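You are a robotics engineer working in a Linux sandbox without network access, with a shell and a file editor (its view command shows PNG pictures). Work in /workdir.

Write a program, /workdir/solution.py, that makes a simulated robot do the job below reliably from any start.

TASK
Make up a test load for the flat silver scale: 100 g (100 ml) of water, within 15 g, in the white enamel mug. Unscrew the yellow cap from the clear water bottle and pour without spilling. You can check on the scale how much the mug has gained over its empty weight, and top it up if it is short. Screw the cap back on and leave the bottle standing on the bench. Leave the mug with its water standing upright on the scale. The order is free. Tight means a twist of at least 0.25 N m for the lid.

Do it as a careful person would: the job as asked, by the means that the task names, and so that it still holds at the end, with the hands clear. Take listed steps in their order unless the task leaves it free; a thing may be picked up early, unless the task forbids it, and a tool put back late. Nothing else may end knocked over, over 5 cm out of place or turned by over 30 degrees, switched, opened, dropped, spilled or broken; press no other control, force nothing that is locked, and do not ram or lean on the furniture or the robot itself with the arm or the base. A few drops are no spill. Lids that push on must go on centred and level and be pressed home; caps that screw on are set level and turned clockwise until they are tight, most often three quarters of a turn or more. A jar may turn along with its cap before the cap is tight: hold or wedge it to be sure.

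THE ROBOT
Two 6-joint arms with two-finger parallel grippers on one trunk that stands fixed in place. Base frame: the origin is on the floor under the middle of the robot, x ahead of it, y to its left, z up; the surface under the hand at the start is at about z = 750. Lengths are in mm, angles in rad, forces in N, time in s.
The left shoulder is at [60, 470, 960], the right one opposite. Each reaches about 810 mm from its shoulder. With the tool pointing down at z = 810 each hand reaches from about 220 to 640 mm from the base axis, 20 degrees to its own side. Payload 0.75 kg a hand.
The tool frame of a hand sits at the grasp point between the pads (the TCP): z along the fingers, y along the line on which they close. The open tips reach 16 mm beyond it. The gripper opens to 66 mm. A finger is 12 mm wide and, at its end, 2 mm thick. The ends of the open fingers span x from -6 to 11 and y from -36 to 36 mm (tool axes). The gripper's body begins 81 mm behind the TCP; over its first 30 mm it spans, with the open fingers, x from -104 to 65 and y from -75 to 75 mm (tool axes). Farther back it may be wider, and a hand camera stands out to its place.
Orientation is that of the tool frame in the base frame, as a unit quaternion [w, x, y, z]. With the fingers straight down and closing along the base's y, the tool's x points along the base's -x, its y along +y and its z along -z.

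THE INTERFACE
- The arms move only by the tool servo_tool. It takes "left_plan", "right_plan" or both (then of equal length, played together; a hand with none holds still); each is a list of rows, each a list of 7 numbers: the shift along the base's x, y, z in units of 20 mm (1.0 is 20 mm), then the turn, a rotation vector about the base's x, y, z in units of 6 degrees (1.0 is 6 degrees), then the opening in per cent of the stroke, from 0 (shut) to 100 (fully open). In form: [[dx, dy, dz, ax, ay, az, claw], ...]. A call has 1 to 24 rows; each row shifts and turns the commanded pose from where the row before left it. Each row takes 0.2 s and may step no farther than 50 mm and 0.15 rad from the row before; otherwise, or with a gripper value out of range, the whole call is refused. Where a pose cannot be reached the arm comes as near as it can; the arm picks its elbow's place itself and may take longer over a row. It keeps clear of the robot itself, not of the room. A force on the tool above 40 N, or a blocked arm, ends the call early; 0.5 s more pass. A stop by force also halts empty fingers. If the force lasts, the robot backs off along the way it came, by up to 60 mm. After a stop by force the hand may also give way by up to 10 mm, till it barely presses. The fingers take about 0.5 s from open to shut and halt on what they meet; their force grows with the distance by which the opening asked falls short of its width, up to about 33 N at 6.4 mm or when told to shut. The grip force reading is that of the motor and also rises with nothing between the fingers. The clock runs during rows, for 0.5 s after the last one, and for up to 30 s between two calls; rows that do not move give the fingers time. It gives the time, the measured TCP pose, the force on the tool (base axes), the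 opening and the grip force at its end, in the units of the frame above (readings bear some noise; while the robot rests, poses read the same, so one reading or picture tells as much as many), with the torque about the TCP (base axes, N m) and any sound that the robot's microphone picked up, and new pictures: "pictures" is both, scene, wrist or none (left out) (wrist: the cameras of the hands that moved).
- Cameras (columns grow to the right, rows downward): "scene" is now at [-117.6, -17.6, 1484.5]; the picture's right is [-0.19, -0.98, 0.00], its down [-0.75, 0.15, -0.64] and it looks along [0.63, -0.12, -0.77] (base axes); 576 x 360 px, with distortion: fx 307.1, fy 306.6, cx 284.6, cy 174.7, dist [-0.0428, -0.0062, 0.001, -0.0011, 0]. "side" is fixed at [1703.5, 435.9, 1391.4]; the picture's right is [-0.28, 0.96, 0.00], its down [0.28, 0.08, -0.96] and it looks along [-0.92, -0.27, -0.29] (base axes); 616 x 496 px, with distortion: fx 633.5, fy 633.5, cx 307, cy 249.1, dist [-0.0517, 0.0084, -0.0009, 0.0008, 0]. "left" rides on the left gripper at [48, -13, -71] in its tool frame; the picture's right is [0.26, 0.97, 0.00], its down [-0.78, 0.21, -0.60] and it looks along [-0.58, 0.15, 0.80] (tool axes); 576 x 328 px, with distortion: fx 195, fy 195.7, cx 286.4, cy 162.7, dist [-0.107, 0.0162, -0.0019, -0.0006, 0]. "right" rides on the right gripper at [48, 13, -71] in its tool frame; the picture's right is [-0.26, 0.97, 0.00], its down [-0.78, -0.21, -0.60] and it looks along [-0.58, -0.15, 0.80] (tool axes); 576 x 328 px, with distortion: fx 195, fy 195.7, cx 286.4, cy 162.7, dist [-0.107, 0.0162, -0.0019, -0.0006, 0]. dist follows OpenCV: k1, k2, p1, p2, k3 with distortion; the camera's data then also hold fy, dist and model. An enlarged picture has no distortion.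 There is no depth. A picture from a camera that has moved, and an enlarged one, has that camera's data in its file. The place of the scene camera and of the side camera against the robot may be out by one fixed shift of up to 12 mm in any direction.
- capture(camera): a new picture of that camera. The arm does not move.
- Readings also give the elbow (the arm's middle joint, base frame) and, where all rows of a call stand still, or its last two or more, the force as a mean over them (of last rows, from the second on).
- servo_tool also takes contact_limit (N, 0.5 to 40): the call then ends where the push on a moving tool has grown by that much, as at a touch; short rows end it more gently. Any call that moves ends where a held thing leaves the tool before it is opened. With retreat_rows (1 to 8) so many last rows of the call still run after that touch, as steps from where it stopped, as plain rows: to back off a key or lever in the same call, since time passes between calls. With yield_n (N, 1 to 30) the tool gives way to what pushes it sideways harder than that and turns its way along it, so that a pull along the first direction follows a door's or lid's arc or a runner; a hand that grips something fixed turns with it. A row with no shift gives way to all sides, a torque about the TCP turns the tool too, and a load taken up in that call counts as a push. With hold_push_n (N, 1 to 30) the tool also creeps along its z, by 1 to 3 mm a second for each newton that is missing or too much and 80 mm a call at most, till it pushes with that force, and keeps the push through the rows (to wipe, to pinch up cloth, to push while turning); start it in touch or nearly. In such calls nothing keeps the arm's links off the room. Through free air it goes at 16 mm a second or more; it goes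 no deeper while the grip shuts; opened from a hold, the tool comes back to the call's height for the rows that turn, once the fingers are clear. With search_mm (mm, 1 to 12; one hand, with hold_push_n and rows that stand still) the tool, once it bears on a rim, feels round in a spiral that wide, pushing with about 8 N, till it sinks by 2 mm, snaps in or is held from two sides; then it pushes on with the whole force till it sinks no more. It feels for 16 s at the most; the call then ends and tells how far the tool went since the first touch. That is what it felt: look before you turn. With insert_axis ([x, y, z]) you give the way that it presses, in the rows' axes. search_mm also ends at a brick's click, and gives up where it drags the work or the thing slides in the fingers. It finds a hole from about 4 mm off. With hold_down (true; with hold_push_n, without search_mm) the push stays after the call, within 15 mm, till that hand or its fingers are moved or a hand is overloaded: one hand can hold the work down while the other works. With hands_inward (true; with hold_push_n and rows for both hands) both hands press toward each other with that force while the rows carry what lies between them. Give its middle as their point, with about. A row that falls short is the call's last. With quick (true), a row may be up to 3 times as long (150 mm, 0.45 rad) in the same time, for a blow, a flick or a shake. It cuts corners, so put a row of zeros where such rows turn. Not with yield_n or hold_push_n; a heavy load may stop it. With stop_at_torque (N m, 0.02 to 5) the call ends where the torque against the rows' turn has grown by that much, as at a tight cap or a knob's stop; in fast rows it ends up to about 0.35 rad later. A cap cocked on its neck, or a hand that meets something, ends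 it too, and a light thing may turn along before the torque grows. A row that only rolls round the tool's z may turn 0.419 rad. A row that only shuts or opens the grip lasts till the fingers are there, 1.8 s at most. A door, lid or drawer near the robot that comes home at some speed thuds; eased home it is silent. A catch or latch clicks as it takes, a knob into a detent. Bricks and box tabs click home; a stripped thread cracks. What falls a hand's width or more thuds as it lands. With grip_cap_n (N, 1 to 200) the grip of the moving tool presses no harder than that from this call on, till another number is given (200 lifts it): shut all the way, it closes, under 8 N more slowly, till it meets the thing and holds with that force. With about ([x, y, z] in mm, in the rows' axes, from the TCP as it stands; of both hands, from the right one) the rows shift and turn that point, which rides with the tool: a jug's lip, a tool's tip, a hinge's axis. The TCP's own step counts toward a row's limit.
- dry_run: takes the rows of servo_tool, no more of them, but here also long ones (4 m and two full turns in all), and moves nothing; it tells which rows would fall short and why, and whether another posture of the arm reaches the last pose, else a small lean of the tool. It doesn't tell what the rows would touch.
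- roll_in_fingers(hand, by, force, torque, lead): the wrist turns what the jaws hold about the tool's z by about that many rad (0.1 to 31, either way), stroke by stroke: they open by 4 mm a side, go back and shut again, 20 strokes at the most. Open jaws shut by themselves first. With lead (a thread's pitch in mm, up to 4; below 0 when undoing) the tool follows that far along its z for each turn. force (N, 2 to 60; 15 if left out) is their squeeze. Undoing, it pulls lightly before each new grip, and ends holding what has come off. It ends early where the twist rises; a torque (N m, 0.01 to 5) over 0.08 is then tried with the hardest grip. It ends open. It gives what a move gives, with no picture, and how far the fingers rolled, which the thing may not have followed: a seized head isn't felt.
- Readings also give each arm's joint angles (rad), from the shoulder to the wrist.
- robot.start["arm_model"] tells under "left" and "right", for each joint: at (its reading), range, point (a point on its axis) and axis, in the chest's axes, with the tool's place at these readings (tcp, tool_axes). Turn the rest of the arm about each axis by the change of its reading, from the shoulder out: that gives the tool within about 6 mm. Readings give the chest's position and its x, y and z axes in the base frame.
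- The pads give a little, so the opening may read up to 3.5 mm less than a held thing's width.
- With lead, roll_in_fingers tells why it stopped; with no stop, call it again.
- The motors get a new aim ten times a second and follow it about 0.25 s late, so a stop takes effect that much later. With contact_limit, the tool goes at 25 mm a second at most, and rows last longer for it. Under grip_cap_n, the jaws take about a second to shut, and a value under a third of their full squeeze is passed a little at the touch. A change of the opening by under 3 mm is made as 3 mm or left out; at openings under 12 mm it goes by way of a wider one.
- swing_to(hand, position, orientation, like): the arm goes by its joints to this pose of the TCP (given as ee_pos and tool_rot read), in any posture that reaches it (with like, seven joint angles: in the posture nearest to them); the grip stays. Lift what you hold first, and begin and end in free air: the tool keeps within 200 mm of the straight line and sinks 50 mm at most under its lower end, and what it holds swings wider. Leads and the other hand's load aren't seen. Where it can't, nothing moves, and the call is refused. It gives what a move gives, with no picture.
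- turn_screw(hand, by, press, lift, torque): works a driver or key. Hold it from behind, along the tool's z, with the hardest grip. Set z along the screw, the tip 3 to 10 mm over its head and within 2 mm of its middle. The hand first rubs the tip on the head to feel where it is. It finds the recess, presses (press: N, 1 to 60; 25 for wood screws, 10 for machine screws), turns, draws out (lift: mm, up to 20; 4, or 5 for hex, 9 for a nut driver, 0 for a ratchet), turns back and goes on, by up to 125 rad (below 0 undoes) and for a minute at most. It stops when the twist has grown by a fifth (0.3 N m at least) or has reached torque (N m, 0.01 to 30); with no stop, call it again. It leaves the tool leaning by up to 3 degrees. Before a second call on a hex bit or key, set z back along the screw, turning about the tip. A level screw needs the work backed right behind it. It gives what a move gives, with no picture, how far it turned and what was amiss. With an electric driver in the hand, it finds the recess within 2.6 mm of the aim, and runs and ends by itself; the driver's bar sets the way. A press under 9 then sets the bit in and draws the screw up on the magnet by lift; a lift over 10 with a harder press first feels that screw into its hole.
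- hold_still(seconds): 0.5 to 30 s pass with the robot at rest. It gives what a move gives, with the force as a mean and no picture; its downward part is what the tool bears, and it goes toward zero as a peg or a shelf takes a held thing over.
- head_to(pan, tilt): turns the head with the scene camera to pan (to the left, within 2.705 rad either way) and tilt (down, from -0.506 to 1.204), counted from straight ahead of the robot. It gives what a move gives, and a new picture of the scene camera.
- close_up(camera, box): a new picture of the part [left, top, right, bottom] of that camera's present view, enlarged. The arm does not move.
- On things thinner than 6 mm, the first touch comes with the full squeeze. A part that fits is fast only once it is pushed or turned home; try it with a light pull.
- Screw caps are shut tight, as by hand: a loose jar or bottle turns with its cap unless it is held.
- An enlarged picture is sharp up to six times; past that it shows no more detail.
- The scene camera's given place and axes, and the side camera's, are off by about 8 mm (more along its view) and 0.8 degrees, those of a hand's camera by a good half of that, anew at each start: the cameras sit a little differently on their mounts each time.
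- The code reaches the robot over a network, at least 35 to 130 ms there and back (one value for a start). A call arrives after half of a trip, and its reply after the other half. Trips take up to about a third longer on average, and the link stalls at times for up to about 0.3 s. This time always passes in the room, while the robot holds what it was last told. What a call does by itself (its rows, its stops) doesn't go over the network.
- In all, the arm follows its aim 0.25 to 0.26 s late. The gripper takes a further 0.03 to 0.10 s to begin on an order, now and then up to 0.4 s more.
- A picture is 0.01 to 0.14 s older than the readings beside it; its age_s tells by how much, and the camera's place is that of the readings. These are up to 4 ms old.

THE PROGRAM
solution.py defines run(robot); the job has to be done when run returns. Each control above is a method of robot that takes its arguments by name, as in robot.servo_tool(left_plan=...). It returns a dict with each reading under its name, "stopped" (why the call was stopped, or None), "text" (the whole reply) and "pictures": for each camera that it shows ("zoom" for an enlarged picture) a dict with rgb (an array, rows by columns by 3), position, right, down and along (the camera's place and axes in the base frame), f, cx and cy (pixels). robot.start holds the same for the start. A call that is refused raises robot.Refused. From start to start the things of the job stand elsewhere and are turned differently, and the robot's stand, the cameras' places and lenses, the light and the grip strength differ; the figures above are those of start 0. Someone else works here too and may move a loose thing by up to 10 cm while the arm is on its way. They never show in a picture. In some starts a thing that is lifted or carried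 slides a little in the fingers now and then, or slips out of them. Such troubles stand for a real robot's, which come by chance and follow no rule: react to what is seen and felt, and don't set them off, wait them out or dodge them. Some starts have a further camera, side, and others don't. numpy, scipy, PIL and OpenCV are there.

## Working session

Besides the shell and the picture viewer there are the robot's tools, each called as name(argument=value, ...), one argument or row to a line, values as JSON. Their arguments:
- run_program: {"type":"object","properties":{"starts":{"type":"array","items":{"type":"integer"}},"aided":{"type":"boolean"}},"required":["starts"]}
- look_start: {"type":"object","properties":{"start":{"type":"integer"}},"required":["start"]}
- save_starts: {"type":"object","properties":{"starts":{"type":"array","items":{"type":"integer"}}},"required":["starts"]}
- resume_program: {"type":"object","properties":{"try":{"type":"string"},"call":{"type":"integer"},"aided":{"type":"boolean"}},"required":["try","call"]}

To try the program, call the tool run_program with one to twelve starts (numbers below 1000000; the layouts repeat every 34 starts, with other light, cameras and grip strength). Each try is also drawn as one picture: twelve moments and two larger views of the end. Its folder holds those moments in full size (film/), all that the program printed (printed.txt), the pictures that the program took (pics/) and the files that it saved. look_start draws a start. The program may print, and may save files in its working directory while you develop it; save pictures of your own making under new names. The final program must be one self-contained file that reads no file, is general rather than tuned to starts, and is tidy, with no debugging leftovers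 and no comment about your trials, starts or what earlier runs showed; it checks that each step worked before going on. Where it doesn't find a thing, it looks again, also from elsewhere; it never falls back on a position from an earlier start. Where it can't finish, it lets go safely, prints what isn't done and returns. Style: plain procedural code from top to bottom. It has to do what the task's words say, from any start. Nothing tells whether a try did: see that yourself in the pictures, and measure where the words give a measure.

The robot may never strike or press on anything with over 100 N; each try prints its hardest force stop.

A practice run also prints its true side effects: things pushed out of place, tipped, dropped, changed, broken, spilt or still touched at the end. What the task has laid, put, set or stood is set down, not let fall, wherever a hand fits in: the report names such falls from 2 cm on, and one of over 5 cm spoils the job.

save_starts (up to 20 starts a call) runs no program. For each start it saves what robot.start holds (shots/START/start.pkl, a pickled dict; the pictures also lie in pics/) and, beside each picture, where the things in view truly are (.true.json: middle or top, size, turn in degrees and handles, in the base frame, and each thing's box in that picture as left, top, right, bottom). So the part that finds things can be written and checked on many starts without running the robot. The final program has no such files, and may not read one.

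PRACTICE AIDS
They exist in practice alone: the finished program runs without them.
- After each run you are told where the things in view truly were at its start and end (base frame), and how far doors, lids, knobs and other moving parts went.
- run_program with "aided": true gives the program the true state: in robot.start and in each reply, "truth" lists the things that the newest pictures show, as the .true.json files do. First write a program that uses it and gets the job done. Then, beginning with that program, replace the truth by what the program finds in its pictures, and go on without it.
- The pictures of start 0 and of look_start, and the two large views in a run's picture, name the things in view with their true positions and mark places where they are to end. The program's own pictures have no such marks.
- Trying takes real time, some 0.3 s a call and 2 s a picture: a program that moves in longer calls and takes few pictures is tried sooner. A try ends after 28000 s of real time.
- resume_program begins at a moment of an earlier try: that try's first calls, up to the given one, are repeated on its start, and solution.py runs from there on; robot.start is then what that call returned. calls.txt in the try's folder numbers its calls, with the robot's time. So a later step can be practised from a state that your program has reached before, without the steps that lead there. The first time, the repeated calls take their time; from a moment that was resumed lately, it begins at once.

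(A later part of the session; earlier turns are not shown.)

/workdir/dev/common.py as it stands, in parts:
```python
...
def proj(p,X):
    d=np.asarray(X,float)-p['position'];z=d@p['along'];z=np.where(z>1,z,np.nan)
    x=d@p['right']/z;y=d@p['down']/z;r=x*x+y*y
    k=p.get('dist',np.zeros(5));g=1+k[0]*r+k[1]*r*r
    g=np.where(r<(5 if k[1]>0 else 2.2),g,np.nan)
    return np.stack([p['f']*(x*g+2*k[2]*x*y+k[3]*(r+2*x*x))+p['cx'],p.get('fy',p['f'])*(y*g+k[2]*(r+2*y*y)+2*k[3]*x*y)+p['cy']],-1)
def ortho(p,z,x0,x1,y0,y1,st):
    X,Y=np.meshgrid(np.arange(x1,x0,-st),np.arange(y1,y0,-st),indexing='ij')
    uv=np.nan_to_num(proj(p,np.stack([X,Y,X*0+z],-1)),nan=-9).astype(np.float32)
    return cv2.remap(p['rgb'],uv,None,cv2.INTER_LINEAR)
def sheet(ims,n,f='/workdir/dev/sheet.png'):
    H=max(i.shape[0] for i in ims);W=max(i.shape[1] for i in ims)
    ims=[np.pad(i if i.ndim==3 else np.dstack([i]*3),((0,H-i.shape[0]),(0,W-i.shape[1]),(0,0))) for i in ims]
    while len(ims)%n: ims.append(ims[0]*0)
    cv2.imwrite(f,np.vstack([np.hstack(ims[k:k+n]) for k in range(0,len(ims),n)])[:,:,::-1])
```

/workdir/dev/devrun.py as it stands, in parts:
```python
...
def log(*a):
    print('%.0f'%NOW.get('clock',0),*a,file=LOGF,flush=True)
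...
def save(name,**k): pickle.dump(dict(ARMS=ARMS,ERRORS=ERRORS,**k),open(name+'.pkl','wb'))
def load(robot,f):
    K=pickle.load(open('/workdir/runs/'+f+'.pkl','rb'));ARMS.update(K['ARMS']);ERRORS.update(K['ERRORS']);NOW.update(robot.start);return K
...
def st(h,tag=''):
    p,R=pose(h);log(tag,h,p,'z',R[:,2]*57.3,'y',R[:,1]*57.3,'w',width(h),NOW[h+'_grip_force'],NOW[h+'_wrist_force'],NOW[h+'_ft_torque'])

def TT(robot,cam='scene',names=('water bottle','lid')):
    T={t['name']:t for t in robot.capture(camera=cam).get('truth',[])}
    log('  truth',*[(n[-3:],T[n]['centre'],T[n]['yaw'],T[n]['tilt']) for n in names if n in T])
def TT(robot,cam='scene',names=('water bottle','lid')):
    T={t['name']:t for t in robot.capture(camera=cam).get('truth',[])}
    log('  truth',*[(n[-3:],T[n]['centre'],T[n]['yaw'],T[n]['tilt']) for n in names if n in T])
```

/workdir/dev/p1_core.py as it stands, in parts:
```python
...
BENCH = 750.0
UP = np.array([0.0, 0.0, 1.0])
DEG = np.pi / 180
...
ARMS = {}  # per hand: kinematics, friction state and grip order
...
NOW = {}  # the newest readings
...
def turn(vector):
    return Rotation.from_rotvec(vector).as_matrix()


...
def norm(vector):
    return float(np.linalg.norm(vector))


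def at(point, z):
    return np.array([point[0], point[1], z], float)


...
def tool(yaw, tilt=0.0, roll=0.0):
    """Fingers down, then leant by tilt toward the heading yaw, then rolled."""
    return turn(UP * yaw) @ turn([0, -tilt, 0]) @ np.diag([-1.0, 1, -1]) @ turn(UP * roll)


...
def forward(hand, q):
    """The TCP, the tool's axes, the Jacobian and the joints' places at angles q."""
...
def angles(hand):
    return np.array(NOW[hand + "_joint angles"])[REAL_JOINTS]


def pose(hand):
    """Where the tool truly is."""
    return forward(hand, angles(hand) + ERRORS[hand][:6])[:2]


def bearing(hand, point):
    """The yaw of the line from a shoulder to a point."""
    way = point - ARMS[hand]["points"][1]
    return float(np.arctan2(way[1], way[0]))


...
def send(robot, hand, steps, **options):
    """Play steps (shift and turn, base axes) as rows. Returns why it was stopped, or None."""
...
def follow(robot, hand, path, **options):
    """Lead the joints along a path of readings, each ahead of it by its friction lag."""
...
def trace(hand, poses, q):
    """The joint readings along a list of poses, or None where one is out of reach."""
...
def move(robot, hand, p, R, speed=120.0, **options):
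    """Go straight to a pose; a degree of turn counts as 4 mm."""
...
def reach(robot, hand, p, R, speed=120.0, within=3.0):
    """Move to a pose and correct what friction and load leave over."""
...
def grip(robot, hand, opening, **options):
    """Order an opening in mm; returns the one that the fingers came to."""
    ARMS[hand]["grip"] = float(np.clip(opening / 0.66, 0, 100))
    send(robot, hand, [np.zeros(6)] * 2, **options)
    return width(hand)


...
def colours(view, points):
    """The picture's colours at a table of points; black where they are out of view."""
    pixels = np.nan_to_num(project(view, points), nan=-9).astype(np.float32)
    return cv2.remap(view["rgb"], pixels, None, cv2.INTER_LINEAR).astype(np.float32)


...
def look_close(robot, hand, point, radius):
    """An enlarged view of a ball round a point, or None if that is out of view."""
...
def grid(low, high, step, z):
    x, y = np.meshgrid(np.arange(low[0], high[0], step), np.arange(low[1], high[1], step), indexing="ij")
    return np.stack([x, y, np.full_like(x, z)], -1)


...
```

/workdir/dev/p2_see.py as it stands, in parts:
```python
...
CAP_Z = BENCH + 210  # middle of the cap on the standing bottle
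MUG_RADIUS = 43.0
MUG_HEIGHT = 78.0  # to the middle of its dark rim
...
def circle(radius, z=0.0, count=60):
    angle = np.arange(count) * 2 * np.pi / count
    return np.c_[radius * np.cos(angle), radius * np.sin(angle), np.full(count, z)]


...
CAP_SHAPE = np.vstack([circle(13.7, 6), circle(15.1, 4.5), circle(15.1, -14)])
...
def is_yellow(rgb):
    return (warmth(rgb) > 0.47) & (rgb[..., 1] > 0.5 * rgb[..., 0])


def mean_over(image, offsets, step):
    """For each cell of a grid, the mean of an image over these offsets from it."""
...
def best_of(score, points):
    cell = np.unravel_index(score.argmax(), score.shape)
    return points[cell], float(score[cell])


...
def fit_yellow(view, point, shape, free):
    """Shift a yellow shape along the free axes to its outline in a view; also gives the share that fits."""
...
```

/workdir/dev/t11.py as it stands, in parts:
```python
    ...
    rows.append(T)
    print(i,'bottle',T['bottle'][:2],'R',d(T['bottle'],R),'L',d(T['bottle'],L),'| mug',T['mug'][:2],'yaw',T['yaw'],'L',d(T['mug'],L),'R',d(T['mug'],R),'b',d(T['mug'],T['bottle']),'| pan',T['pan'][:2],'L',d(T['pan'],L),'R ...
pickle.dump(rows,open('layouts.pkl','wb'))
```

View /workdir/dev/sheet.png

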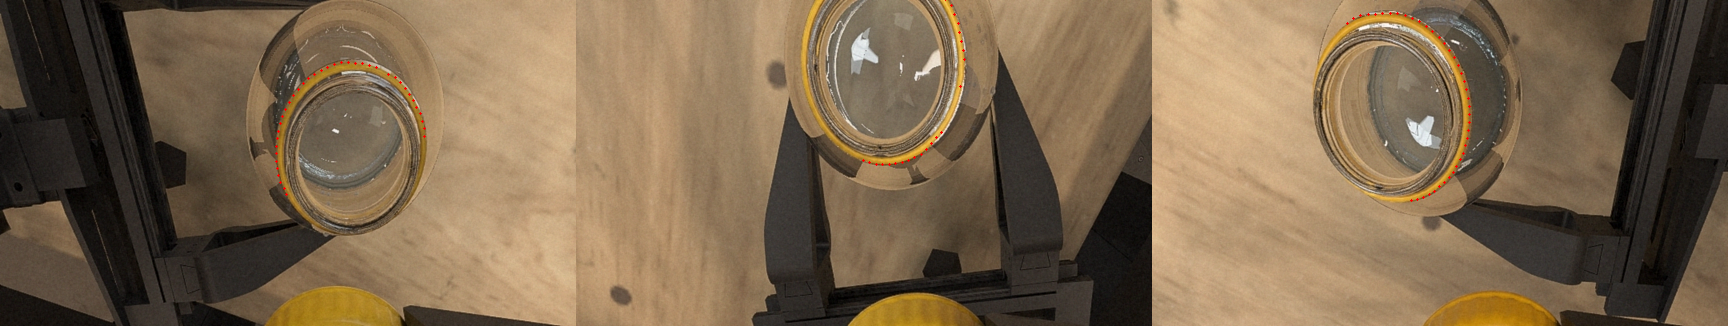

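```bash
cd /workdir/dev; tail -1 ../runs/016_start0/calls.txt; cat >> p2_see.py <<'EOF'


def fit_ring(view, point):
    """Shift the yellow ring of the open neck, level, on to its outer edge in a view; also gives the share that fits."""
    ways = circle(1, count=72)
    cells = grid(point[:2] - 45, point[:2] + 45, 0.5, point[2])
    yellow = is_yellow(colours(view, cells))
    point = best_of(mean_over(yellow, circle(RING_RADIUS - 0.8), 0.5) - mean_over(yellow, circle(10), 0.5), cells)[0]
    radii = RING_RADIUS + np.arange(-3, 3, 0.1)
    for _ in range(2):
        yellow = is_yellow(colours(view, point + ways[:, None] * radii[:, None])).astype(np.uint8)
        yellow = cv2.morphologyEx(yellow, cv2.MORPH_OPEN, np.ones((1, 7)))
        clear = yellow.any(1) & (yellow[:, -1] == 0)
        spots = (point + ways * radii[::-1][yellow[:, ::-1].argmax(1), None])[clear, :2]
        if len(spots) < 15:
            return point, 0.0
        fit = least_squares(lambda x: np.linalg.norm(spots - x, axis=1) - RING_RADIUS, point[:2], loss="cauchy", f_scale=0.3)
        point = at(fit.x, point[2])
    return point, float((np.abs(fit.fun) < 0.5).sum() / len(ways))
EOF
sed -i 's/^MUG_RADIUS = 43.0/RING_Z = BENCH + 200  # the yellow ring that stays on its neck\nRING_RADIUS = 15.8\nMUG_RADIUS = 43.0/' p2_see.py
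cat >> devrun.py <<'EOF'
def set_down(robot,hand,p,R):
    reach(robot,hand,p+UP*15,R,speed=60,within=5)
    stalls=0
    for _ in range(10):
        before=pose(hand)[0][2]
        move(robot,hand,at(p,before-5),R,speed=25)
        after=pose(hand)[0][2]
        stalls=stalls+1 if before-after<2 else 0
        if stalls>=(2 if after<p[2]+8 else 4): return
EOF
cat > exp11.py <<'EOF'
def run(robot):
    K=load(robot,'016_start0/s7');H=K['H']
    bl=bearing('left',H);b=bearing('right',H);Rl=tool(bl,90*DEG)
    ring=np.array([338,-84,RING_Z])
    R=tool(b,0,-150*DEG)
    reach(robot,'right',ring+UP*50-R[:,0]*34,R,within=2)
    ring,s=fit_ring(look_close(robot,'right',ring,40),ring);log(ring,s)
    reach(robot,'left',at(ring,BENCH+100),Rl,speed=30,within=1.5);st('left','in')
    grip(robot,'left',0);st('left','gripped');TT(robot)
    ring,s=fit_ring(look_close(robot,'right',ring,40),ring);log(ring,s)
    p,Rm=pose('right')
    c,s=fit_yellow(look_close(robot,'right',p+Rm[:,2]*5,26),p+Rm[:,2]*5,np.vstack([CAP_SHAPE[:120],circle(15.1,-7)]),np.eye(3));held=Rm.T@(c-p);log('held',held,s)
    goal=at(ring,CAP_Z+2.4)-R@held
    reach(robot,'right',goal+UP*16,R,speed=50,within=.8);st('right','above');log(goal);TT(robot,'right')
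    save('s8',H=H,goal=goal,held=held,ring=ring)
    for dz in (8,3,0,-2):
        move(robot,'right',goal+UP*dz,R,speed=20);st('right',dz);TT(robot,'right')
    p=goal-UP*2
    for a0 in range(0,310,31):
        A=np.linspace(a0,a0+31,6)[1:]
        s=follow(robot,'right',trace('right',[(at(ring,p[2]-a/120+held[2]*0)-at(tool(b,0,(a-150)*DEG)@held,0),tool(b,0,(a-150)*DEG)) for a in A],angles('right')),stop_at_torque=0.4)
        st('right',a0+31);log(s,angles('right')[5]/DEG,pose('left')[0],[l for l in NOW['text'].split('\n') if 'sound' in l]);TT(robot,'right')
        if s: break
    save('s9',H=H,goal=goal,held=held,ring=ring)
EOF
cat p1_core.py p2_see.py devrun.py exp11.py > ../solution.py
```

```text
324 357.8 s capture
```

resume_program(
  try="016_start0",
  call=324,
  aided=true,
)

```text
start 0: the program ran to its end; ended at 392 s after 35 calls; force stops 1, the hardest at 40 N; side effects: bottle is still touched; bottle/cap is still touched; picture: runs/017_start0/film.png
truly, at the start (base frame, mm): water bottle middle [396.0, -175.0, 856.0], turned -65.0 degrees; enamel mug middle [335.0, -19.0, 790.0], turned 63.0 degrees; fruit scale pan top [401.0, 250.0, 768.0], turned -90.0 degrees; lid middle [396.0, -175.0, 960.0], turned -65.0 degrees; fruit scale tare button middle [297.0, 195.0, 769.0], slid to -0.0 (shut 0.0, open 2.0); fruit scale middle [383.0, 250.0, 759.0], turned -90.0 degrees
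truly, at the end (base frame, mm): water bottle middle [332.0, -89.0, 857.0], turned -72.0 degrees; enamel mug middle [399.0, 260.0, 808.0], turned 96.0 degrees; fruit scale pan top [401.0, 250.0, 768.0], turned -90.0 degrees; lid middle [332.0, -89.0, 962.0], turned 132.0 degrees; fruit scale middle [383.0, 250.0, 759.0], turned -90.0 degrees; foam sleeve middle [690.0, -234.0, 758.0], its own corners [[626.0, -210.0, 759.0], [630.0, -268.0, 760.0], [754.0, -259.0, 757.0], [750.0, -201.0, 760.0]], 100% lying open; foam sleeve middle [710.0, -310.0, 770.0], its own corners [[660.0, -356.0, 773.0], [713.0, -378.0, 775.0], [761.0, -264.0, 766.0], [708.0, -241.0, 771.0]], 100% lying open
truly, parts that move: fruit scale tare button slides from 0 (shut) to 2 (open) mm: -0 at the start, -0 to -0 on the way, -0 at the end
```

```bash
cd /workdir; cat runs/017_start0/log.txt | cut -c1-300
```

```text
367 [338.3 -84.8 950. ] 0.6805555555555556
373 in left [337.3 -84.7 850.6] z [ 25.9 -51.1   0.1] y [51.1 25.9  0.1] w 65.9 0.0 [-1.1, 2.5, 3.9] [-0.38, -0.23, 0.08]
374 gripped left [338.2 -84.9 850.6] z [ 25.9 -51.1   0. ] y [51.1 25.9 -0.2] w 57.7 32.8 [-0.3, 2.3, 1.9] [-0.4, -0.06, 0.07]
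374   truth ('tle', [330.0, -90.0, 857.0], -72.0, 1) ('lid', [303.0, -104.0, 993.0], -105.0, 0)
374 [331.4 -85.9 950. ] 0.5277777777777778
374 held [2.5 1.3 6.3] 0.875
379 above right [328.3 -85.8 984.1] z [ -0.3  -0.1 -57.3] y [ 23.6 -52.2  -0. ] w 30.0 32.8 [-4.5, -6.0, -1.4] [0.4, -0.21, 0.01]
379 [328.5 -85.7 968.7]
379   truth ('tle', [330.0, -90.0, 857.0], -72.0, 1) ('lid', [326.0, -91.0, 976.0], -105.0, 1)
380 8 right [329.7 -85.3 980.1] z [  0.1   0.1 -57.3] y [ 23.6 -52.2  -0. ] w 30.0 32.1 [3.4, 4.4, 7.7] [-0.29, 0.31, -0.01]
380   truth ('tle', [330.0, -90.0, 857.0], -72.0, 1) ('lid', [327.0, -90.0, 971.0], -105.0, 0)
381 3 right [331.5 -85.1 978. ] z [  1.    0.7 -57.3] y [ 23.7 -52.2  -0.2] w 30.0 33.1 [6.4, 8.2, 19.1] [-0.36, -0.01, 0.02]
381   truth ('tle', [331.0, -90.0, 857.0], -72.0, 1) ('lid', [329.0, -89.0, 970.0], -105.0, 1)
382 0 right [331.4 -86.1 971.7] z [  0.8   0.4 -57.3] y [ 23.4 -52.3  -0. ] w 30.0 33.0 [8.5, 9.5, 20.3] [-0.6, -0.26, 0.0]
382   truth ('tle', [330.0, -90.0, 857.0], -72.0, 1) ('lid', [328.0, -91.0, 963.0], -106.0, 1)
384 -2 right [330.8 -86.3 971.1] z [  0.7   0.4 -57.3] y [ 23.4 -52.3  -0.1] w 30.0 33.5 [4.6, 2.2, 20.2] [-0.23, -0.65, 0.06]
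384   truth ('tle', [330.0, -90.0, 857.0], -72.0, 1) ('lid', [328.0, -91.0, 963.0], -106.0, 1)
385 31 right [331.8 -85.6 971.4] z [  0.6   1.  -57.3] y [ -6.4 -56.9  -1. ] w 30.0 32.7 [11.6, 8.5, 28.8] [-0.85, 0.12, 0.12]
385 None -118.08660157646266 [337.6 -85.3 850.2] []
385   truth ('tle', [331.0, -90.0, 857.0], -72.0, 1) ('lid', [329.0, -90.0, 963.0], -136.0, 1)
387 62 right [332.6 -85.1 970.5] z [  0.5   1.2 -57.3] y [-35.4 -45.1  -1.3] w 30.0 33.1 [5.3, -0.4, 29.5] [-0.84, -0.02, 0.11]
387 None -86.57392284426739 [337.4 -84.8 849.5] []
387   truth ('tle', [331.0, -90.0, 857.0], -72.0, 1) ('lid', [329.0, -90.0, 962.0], -168.0, 1)
389 93 right [333.6 -83.7 969.7] z [  0.3   1.5 -57.3] y [-53.4 -20.8  -0.8] w 30.0 33.3 [8.3, 2.2, 34.4] [-0.67, -0.23, 0.1]
389 None -56.207159702333755 [338.8 -84.1 849.5] []
389   truth ('tle', [331.0, -89.0, 857.0], -72.0, 0) ('lid', [331.0, -89.0, 962.0], 161.0, 0)
392 124 right [334.5 -83.  969.7] z [  0.2   2.  -57.3] y [-56.7   8.3   0.1] w 30.0 32.4 [-4.4, -4.7, -5.0] [0.35, -0.27, -0.09]
392 stopped in row 5 (right hand): the force on the tool passed its limit at 40 N (the readings are from after the stop); the commanded pose is now the measured one -26.814424812122528 [338.8 -84.1 849.9] []
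392   truth ('tle', [332.0, -89.0, 857.0], -72.0, 0) ('lid', [332.0, -89.0, 962.0], 132.0, 0)
```

```bash
cd /workdir/dev; tail -1 ../runs/017_start0/calls.txt; grep -h "left sees\|^[0-9]* \[" ../runs/007_start0/log.txt | head; cat >> devrun.py <<'EOF'
def twist(robot,by,rate=35*DEG,**options):
    axis=forward('right',angles('right'))[1][:,2]
    count=int(abs(by)/(0.2*rate))+1
    return send(robot,'right',[np.r_[-UP*by*3/(2*np.pi),axis*by]/count]*count,**options)
def snd(): return [l for l in NOW['text'].split('\n') if 'sound' in l or 'heard' in l]
EOF
cat > exp12.py <<'EOF'
def run(robot):
    K=load(robot,'017_start0/s9');H=K['H'];ARMS['right']['lag']*=0
    send(robot,'right',[np.r_[-UP*8,0,0,0]]);st('right','press')
    for by in (60,40)+(8,)*11:
        s=twist(robot,by*DEG);st('right',by);log(s,angles('right')[5]/DEG,pose('left')[0],NOW['left_ft_torque'],snd());TT(robot,'right')
        if abs(NOW['right_ft_torque'][2])>.7: break
    grip(robot,'right',50);TT(robot,'right')
    save('s10',H=H)
EOF
cat p1_core.py p2_see.py devrun.py exp12.py > ../solution.py
```

```text
359 391.6 s capture
86 [330.6 -27.2 828. ] 0.6666666666666666
109 [ 400.8 -167.5  960. ] 1.0
121 [ 63.3  32.3 101.6  -1.6 -45.8  -2.5]
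128 [355.6 -82.8 848. ]
128 left sees cap (array([ 407.5, -176.1,  968.4]), 0.6041666666666666)
136 [ 402.7 -171.   848. ]
138 [ 400.9 -168.3  960. ] 0.9583333333333334
```

resume_program(
  try="017_start0",
  call=359,
  aided=true,
)

```text
start 0: the program ran to its end; ended at 406 s after 21 calls; force stops 1, the hardest at 40 N; side effects: bottle is still touched; picture: runs/018_start0/film.png
truly, at the start (base frame, mm): water bottle middle [396.0, -175.0, 856.0], turned -65.0 degrees; enamel mug middle [335.0, -19.0, 790.0], turned 63.0 degrees; fruit scale pan top [401.0, 250.0, 768.0], turned -90.0 degrees; lid middle [396.0, -175.0, 960.0], turned -65.0 degrees; fruit scale tare button middle [297.0, 195.0, 769.0], slid to -0.0 (shut 0.0, open 2.0); fruit scale middle [383.0, 250.0, 759.0], turned -90.0 degrees
truly, at the end (base frame, mm): water bottle middle [332.0, -89.0, 857.0], turned -72.0 degrees; enamel mug middle [399.0, 260.0, 808.0], turned 96.0 degrees; fruit scale pan top [401.0, 250.0, 768.0], turned -90.0 degrees; lid middle [333.0, -90.0, 960.0], turned -16.0 degrees; fruit scale middle [383.0, 250.0, 759.0], turned -90.0 degrees; foam sleeve middle [690.0, -234.0, 758.0], its own corners [[626.0, -210.0, 759.0], [630.0, -268.0, 760.0], [754.0, -259.0, 757.0], [750.0, -201.0, 760.0]], 100% lying open; foam sleeve middle [710.0, -310.0, 770.0], its own corners [[660.0, -356.0, 773.0], [713.0, -378.0, 775.0], [761.0, -264.0, 766.0], [708.0, -241.0, 771.0]], 100% lying open
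truly, parts that move: fruit scale tare button slides from 0 (shut) to 2 (open) mm: -0 at the start, -0 to -0 on the way, -0 at the end
```

```bash
cd /workdir; cat runs/018_start0/log.txt | cut -c1-250
```

```text
392 press right [335.2 -82.7 969.8] z [  0.5   2.2 -57.3] y [-56.7   8.3  -0.2] w 30.0 32.4 [9.6, 11.4, 15.8] [-0.6, 0.55, -0.05]
395 60 right [337.3 -84.  969.5] z [  1.9   1.7 -57.2] y [-21.8  53.    0.9] w 30.0 33.2 [-0.2, -1.9, 7.3] [-0.22, -0.45, 0.1]
395 None 33.00236899953541 [339.3 -83.8 849.9] [0.14, 0.11, -0.08] []
395   truth ('tle', [332.0, -89.0, 857.0], -72.0, 1) ('lid', [334.0, -89.0, 961.0], 73.0, 1)
397 40 right [336.8 -84.8 968.9] z [  1.8   1.5 -57.3] y [17.  54.7  2. ] w 30.0 33.0 [5.6, 4.7, 13.0] [-1.02, 0.33, 0.09]
397 None 72.70834420210146 [339.3 -83.8 849.9] [0.16, 0.15, -0.07] []
397   truth ('tle', [332.0, -89.0, 857.0], -72.0, 1) ('lid', [334.0, -90.0, 961.0], 33.0, 1)
398 8 right [336.7 -85.  968.6] z [  1.8   1.5 -57.3] y [24.6 51.7  2.1] w 30.0 33.9 [4.4, 6.4, 13.7] [-0.94, 0.34, 0.1]
398 None 80.78704911344607 [339.3 -83.8 849.9] [-0.48, -0.23, -0.18] []
398   truth ('tle', [332.0, -89.0, 857.0], -72.0, 1) ('lid', [333.0, -90.0, 961.0], 25.0, 1)
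399 8 right [336.6 -85.  968.6] z [  1.7   1.5 -57.3] y [31.5 47.8  2.2] w 30.0 32.8 [5.6, 4.3, 13.6] [-0.91, 0.36, 0.09]
399 None 88.8084582452776 [339.3 -83.8 849.9] [-0.42, -0.23, -0.17] []
399   truth ('tle', [332.0, -89.0, 857.0], -72.0, 1) ('lid', [333.0, -90.0, 961.0], 17.0, 1)
400 8 right [336.4 -85.4 968. ] z [  1.7   1.4 -57.3] y [37.6 43.1  2.1] w 30.0 33.1 [4.2, 5.4, 12.6] [-0.88, 0.39, 0.18]
400 None 96.48609270003062 [339.6 -83.7 849.9] [-0.38, -0.22, -0.26] []
400   truth ('tle', [332.0, -89.0, 857.0], -72.0, 1) ('lid', [333.0, -90.0, 960.0], 9.0, 1)
402 8 right [336.5 -85.7 968.3] z [  1.9   1.3 -57.3] y [43.  37.8  2.3] w 30.0 32.5 [6.3, 4.5, 13.3] [-0.74, 0.39, 0.32]
402 None 104.22102293429674 [339.1 -83.9 849.9] [-0.34, -0.14, -0.28] []
402   truth ('tle', [332.0, -89.0, 857.0], -72.0, 1) ('lid', [333.0, -90.0, 960.0], 2.0, 1)
403 8 right [336.3 -85.1 968.4] z [  2.1   1.4 -57.2] y [47.6 31.8  2.5] w 30.0 33.3 [2.3, 1.8, 12.2] [-0.65, 0.35, 0.52]
403 None 111.89865738904977 [339.1 -83.9 849.9] [-0.24, -0.08, -0.36] []
403   truth ('tle', [332.0, -89.0, 857.0], -72.0, 1) ('lid', [333.0, -90.0, 960.0], -6.0, 1)
404 8 right [335.7 -85.3 967.8] z [  2.1   1.2 -57.2] y [51.5 25.   2.4] w 30.0 33.3 [7.2, 5.6, 14.2] [-0.72, 0.8, 0.55]
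404 None 119.80547496185514 [339.1 -83.9 849.9] [-0.42, -0.19, -0.49] []
404   truth ('tle', [332.0, -89.0, 857.0], -72.0, 1) ('lid', [333.0, -90.0, 960.0], -14.0, 1)
405 8 right [335.2 -84.4 967.8] z [  2.2   1.3 -57.2] y [54.  19.   2.5] w 30.0 32.8 [2.4, 0.0, 10.0] [-0.6, 0.22, 0.88]
405 None 126.50908116488577 [339.3 -83.8 849.9] [-0.37, -0.16, -0.61] []
405   truth ('tle', [332.0, -89.0, 857.0], -72.0, 1) ('lid', [333.0, -90.0, 960.0], -17.0, 1)
406   truth ('tle', [332.0, -89.0, 857.0], -72.0, 1) ('lid', [333.0, -90.0, 960.0], -16.0, 1)
```

```bash
cd /workdir/dev; cat > t15.py <<'EOF'
from common import *
import sys
ims=[]
for i in map(int,sys.argv[1:]):
    s,T=load(i)
    for cam in ('scene','side'):
        if cam not in s['pictures']: continue
        p={k:(np.array(v,float) if isinstance(v,(list,tuple)) else v) for k,v in s['pictures'][cam].items()}
        im=ortho(p,750,100,800,-500,800,3.0)
        for y in (0,500,600,700): cv2.line(im,(int((800-y)/3),0),(int((800-y)/3),300),(255,0,0) if y==600 else (0,0,255),1)
        for x in (200,300): cv2.line(im,(0,int((800-x)/3)),(500,int((800-x)/3)),(0,0,255),1)
        cv2.putText(im,f'{i} {cam}',(5,15),0,.5,(255,0,0),1);ims.append(im)
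sheet(ims,4)
EOF
python3 t15.py 26 27 32 18 22 31 4 14 3 10 16
```

```text
(no output)
```

View /workdir/dev/sheet.png

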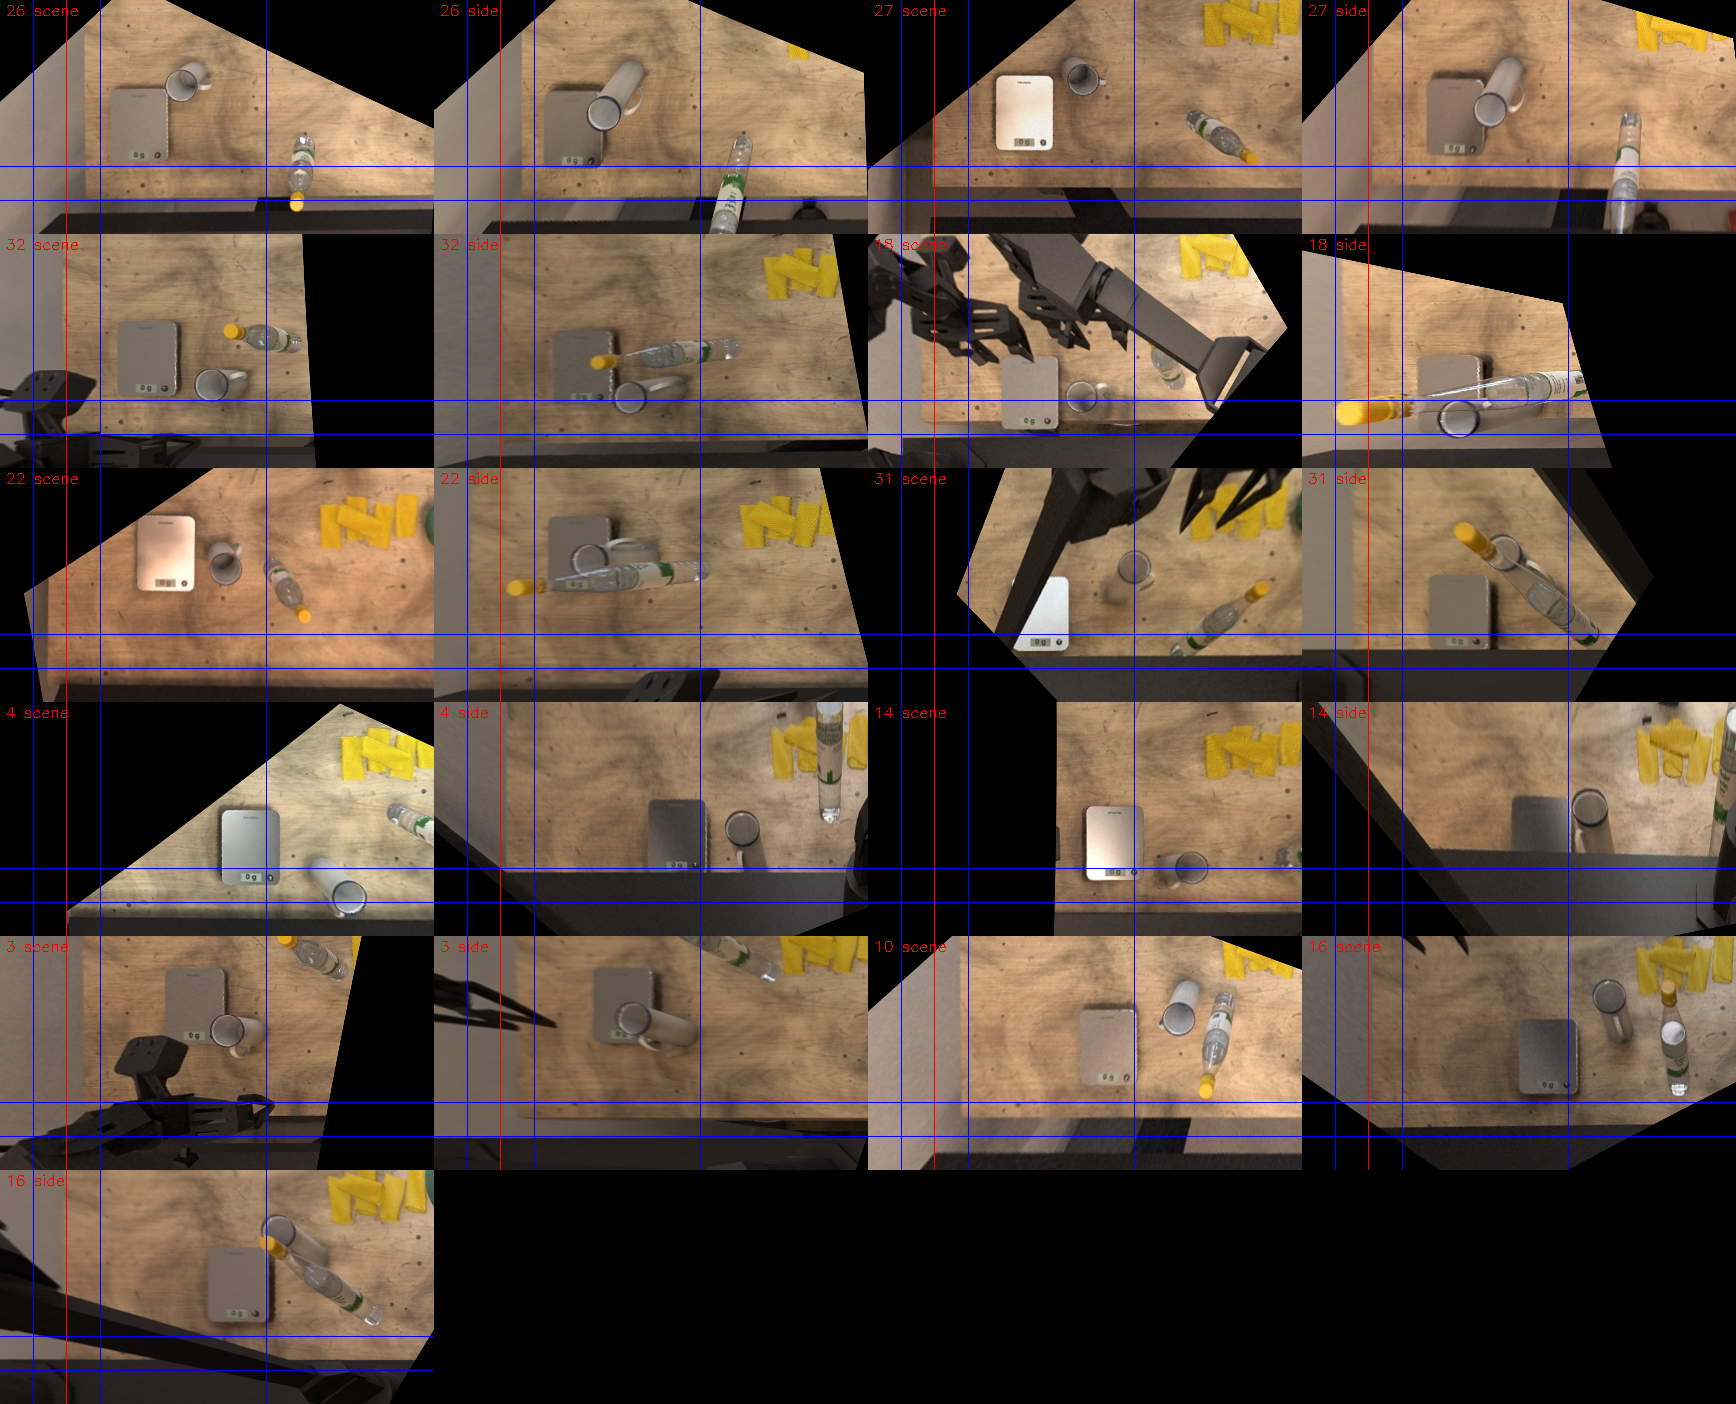

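```bash
cd /workdir/dev; cat > t16.py <<'EOF'
from common import *
ims=[]
for i,cam in ((0,'scene'),(0,'side'),(26,'scene'),(14,'side'),(27,'scene'),(22,'side')):
    s,T=load(i)
    p={k:(np.array(v,float) if isinstance(v,(list,tuple)) else v) for k,v in s['pictures'][cam].items()}
    im=np.ascontiguousarray(np.clip((p['rgb']/255.)**.6*255,0,255).astype(np.uint8));print(p['position'])
    for x,z,c in ((170,833,(255,0,0)),(200,833,(0,255,0))):
        for u in proj(p,[[x,y,z] for y in range(-600,601,50)]):
            if np.isfinite(u).all(): cv2.circle(im,(int(u[0]),int(u[1])),1,c,-1)
    ims.append(im)
sheet(ims,3)
EOF
python3 t16.py
```

```text
[-117.6  -17.6 1484.5]
[1703.5  435.9 1391.4]
[ 895.  -187.1 1593.4]
[-576.2 -311.6 1163.6]
[ 983.3  568.6 1924.2]
[  600.6 -1061.   1383.2]
```

View /workdir/dev/sheet.png

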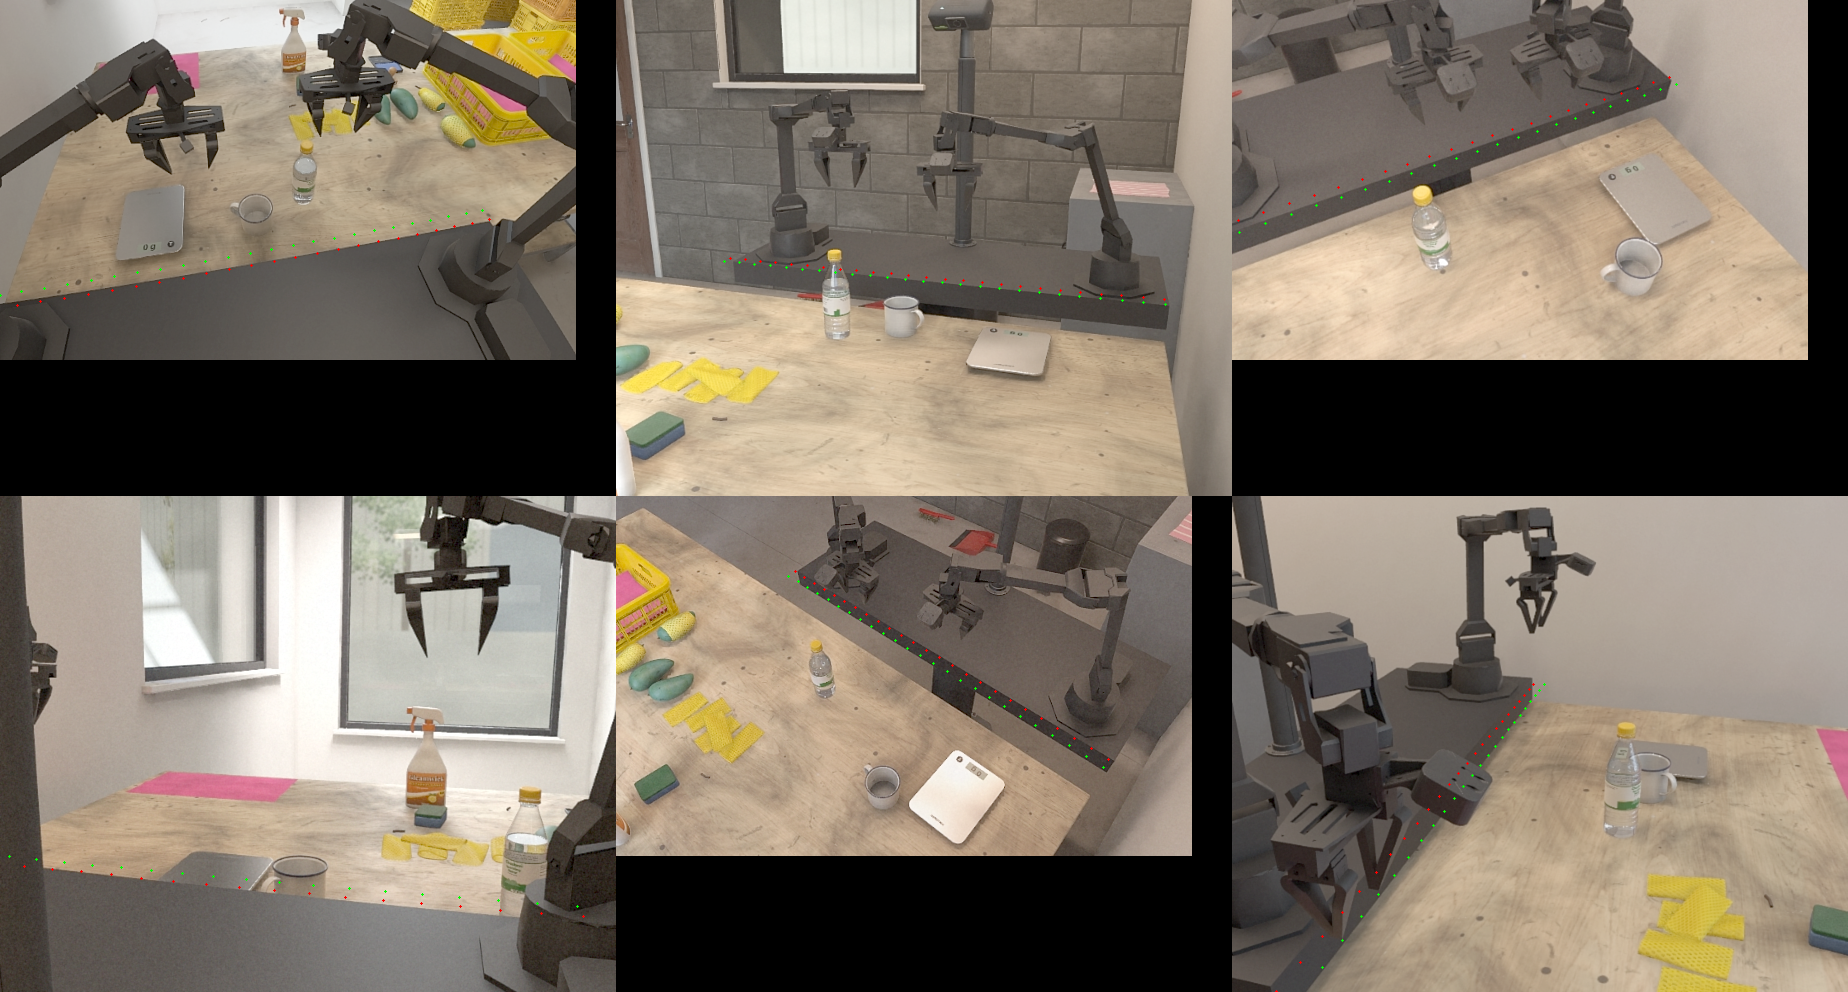

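```bash
cd /workdir/dev; cat > t17.py <<'EOF'
from common import *
ims=[]
for i in range(34):
  s,T=load(i)
  for cam in ('scene','side'):
    if cam not in s['pictures']: continue
    p={k:(np.array(v,float) if isinstance(v,(list,tuple)) else v) for k,v in s['pictures'][cam].items()}
    if p['position'][1]<500 or p['position'][2]<1300: continue
    print(i,cam,p['position'])
    im=ortho(p,0,-700,500,300,1000,3.0);im=np.ascontiguousarray(np.clip((im/255.)**.7*255,0,255).astype(np.uint8))
    for y in (600,700): cv2.line(im,(int((1000-y)/3),0),(int((1000-y)/3),400),(255,0,0) if y==600 else (0,0,255),1)
    cv2.putText(im,f'{i} {cam}',(5,15),0,.5,(255,0,0),1);ims.append(im)
sheet(ims,7)
EOF
python3 t17.py
```

```text
4 scene [ 931.3  526.9 1441.1]
11 scene [ 912.2  514.7 1886.4]
13 scene [ 553.7  605.9 1458.9]
14 scene [ 265.3  589.9 1693. ]
23 scene [ 647.9  605.4 1568.8]
23 side [  -7.5  553.6 1568.6]
27 scene [ 983.3  568.6 1924.2]
28 scene [ 271.3  595.8 1457. ]
30 scene [ 339.5  584.2 1550.4]
31 scene [-254.7  507.1 1509. ]
```

View /workdir/dev/sheet.png

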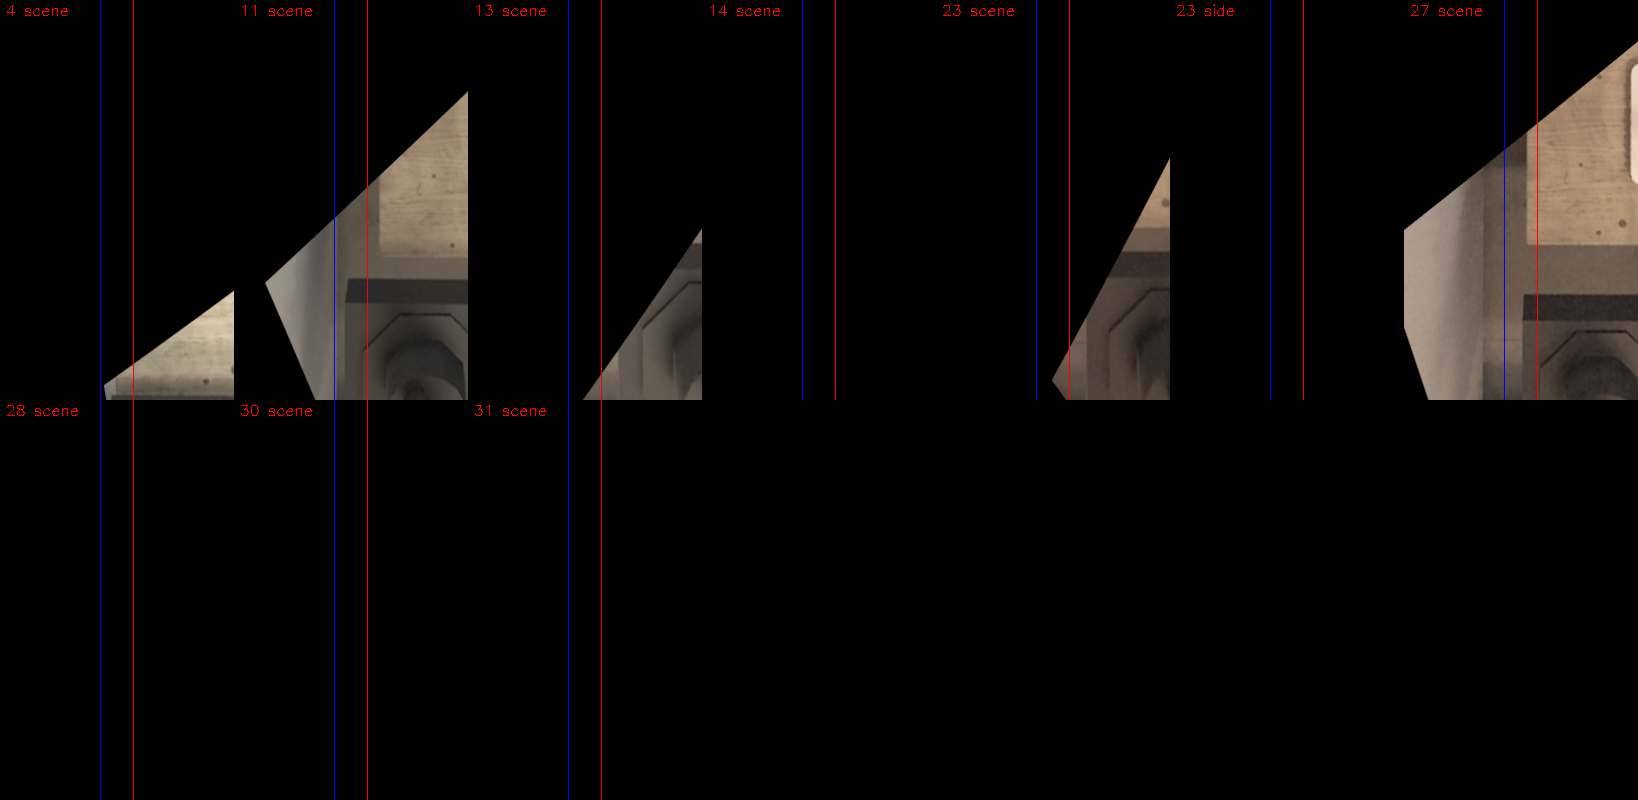

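```bash
cd /workdir/dev; cat > t18.py <<'EOF'
from common import *
exec(open('p1_core.py').read())
V,disp=pickle.load(open('/workdir/runs/014_start0/V.pkl','rb'))
lab=[140,140,140,140,140,145,149,150,153,164,174,181,185,197,208,215,222,239,252,262,266,283,295,305,308,322,331,340,344,364,378,389,392,392]
st=0.2
G={}
for (t,c,v),n in zip(V,lab):
    a,b=np.meshgrid(np.arange(22,-22,-st),np.arange(42,-42,-st),indexing='ij')
    R=turn(UP*1.0*DEG)
    pts=np.stack([a,b,0*a],-1)@R.T+at(disp,768)
    g=colours(v,pts).mean(2);bg=cv2.morphologyEx(cv2.GaussianBlur(g,(0,0),2),cv2.MORPH_CLOSE,np.ones((35,35)))
    ink=np.clip((1-g/bg-.1)/.7,0,1)
    k,L,S,C=cv2.connectedComponentsWithStats((ink>.5).astype(np.uint8))
    S=[s for s in S[1:] if s[4]>500 and 60<s[3]<90 and s[2]<60];S.sort(key=lambda s:s[0])
    if n in(140,145,222,308,378,197): print(n,[(s[:4]*st).round(1).tolist() for s in S])
    gx,gy=S[-1][:2]
    for i,ch in enumerate(str(n)): G.setdefault(ch,[]).append((ink,gx,gy,i))
    G.setdefault('g',[]).append((ink,gx,gy,None))
pickle.dump(G,open('glyphs.pkl','wb'))
EOF
python3 t18.py
```

```text
140 [[18.8, 13.4, 9.2, 13.8], [29.0, 13.4, 10.6, 13.8], [40.4, 13.4, 9.6, 14.0], [57.2, 16.6, 10.0, 14.8]]
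140 [[18.8, 13.4, 9.2, 13.8], [29.0, 13.4, 10.6, 13.8], [40.4, 13.4, 9.6, 14.2], [57.2, 16.6, 10.0, 15.0]]
140 [[18.8, 13.4, 9.4, 13.8], [29.0, 13.4, 10.8, 13.8], [40.6, 13.4, 9.4, 14.0], [57.4, 16.4, 10.0, 15.0]]
140 [[18.6, 13.4, 9.4, 14.0], [28.8, 13.4, 10.8, 14.0], [40.4, 13.4, 9.4, 14.2], [57.2, 16.6, 10.0, 15.0]]
140 [[18.6, 13.4, 9.2, 14.0], [28.8, 13.4, 10.6, 14.0], [40.4, 13.4, 9.4, 14.2], [57.2, 16.6, 10.0, 15.0]]
145 [[18.6, 13.4, 9.4, 13.8], [28.8, 13.4, 10.8, 13.8], [40.4, 13.4, 9.8, 14.0], [57.2, 16.6, 10.0, 14.8]]
197 [[18.8, 13.6, 9.2, 13.8], [29.4, 13.6, 9.6, 14.0], [40.6, 13.6, 9.2, 13.8], [57.2, 16.8, 10.0, 14.8]]
222 [[18.2, 13.6, 9.6, 13.8], [29.4, 13.6, 9.6, 13.8], [40.4, 13.6, 9.6, 13.8], [57.2, 16.8, 10.0, 14.8]]
308 [[17.8, 13.0, 9.8, 14.2], [29.2, 13.0, 9.6, 14.2], [40.2, 13.0, 9.8, 14.2], [57.2, 16.2, 10.0, 15.0]]
378 [[17.8, 13.4, 9.8, 14.0], [29.2, 13.4, 9.4, 14.0], [40.2, 13.4, 9.8, 14.2], [57.0, 16.6, 10.0, 15.0]]
```

```bash
cd /workdir/dev; cat > t19.py <<'EOF'
from common import *
G=pickle.load(open('glyphs.pkl','rb'))
rows=['']*18
for ch in '0123456789g':
    A=[]
    for ink,gx,gy,i in G[ch]:
        x=gx-2 if i is None else int(round(gx-(17.6+(2-i)*11.15)*5));y=gy-16
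        A.append(ink[y:y+90,x:x+55])
    a=cv2.resize(np.mean(A,0),(11,18),interpolation=cv2.INTER_AREA)
    for r in range(18): rows[r]+=''.join('.+#'[int(min(2,v*3))] for v in a[r])
print('\n'.join(rows))
open('font.txt','w').write('\n'.join(rows))
EOF
python3 t19.py
```

```text
...+###+.......+##+......#####+.....+####.........###...+#######+....+####+...#########....#####+.....+###+..............
..#######....+####+.....#######+...#######+......+###...+#######+...+######+..#########...#######+...#######.............
.+##+..##+..+#####+....###+..###..###+.+###.....+####...+##.........##+..###........+##..###...###..###...##+............
.###...###..+#..##+....##+...+##..##+...+##.....##+##...+##........+##..............##+..###...+##..##+...+##...+###..##.
.##+...+##......##+..........+##........+##....+#+.##...###........##+.............+##...###...+##..##+...+##..+#####+##+
.##+...+##......##+..........###.......+##+....##..##...########...##++###+........##.....##+.+##+..##+...+##+.###..+###+
.##+...+##......##+.........###......####+....##...##...#########..########+......###......#####+...###...###++##+...+##+
.##+...+##......##+.......+###.......#####...+#+...##...+##...###..###+..###.....+##+.....###+###+..+########++##....+##+
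.##+...+##......##+......+###...........###..##....##..........##+.###....##+....###.....###...+##...+####+##++##.....##+
.###...+##......##+.....+###.............##++##########........##+.###....##+....##+.....##+....##+........##.+##.....##+
.###...###......##+.....###.......##+....##++##########.+++...+##+.+##....##+...+##......##+....##+.......+##.+##+...+##+
.+##+..##+......##+....###+.......###...###........##...###...###...##+..###....###......###...+##+.###..+##+..###...###+
..#######...+#########.#########+.+########........##...+#######+...+######+....###......+########...#######...+########+
...#####....+########+.#########+...#####+.........##....+#####+.....+####+.....###.......+#####+.....####+.....+###..##+
.....................................................................................................................+##+
...............................................................................................................###...###.
...............................................................................................................+###+###+.
................................................................................................................+#####+..
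```

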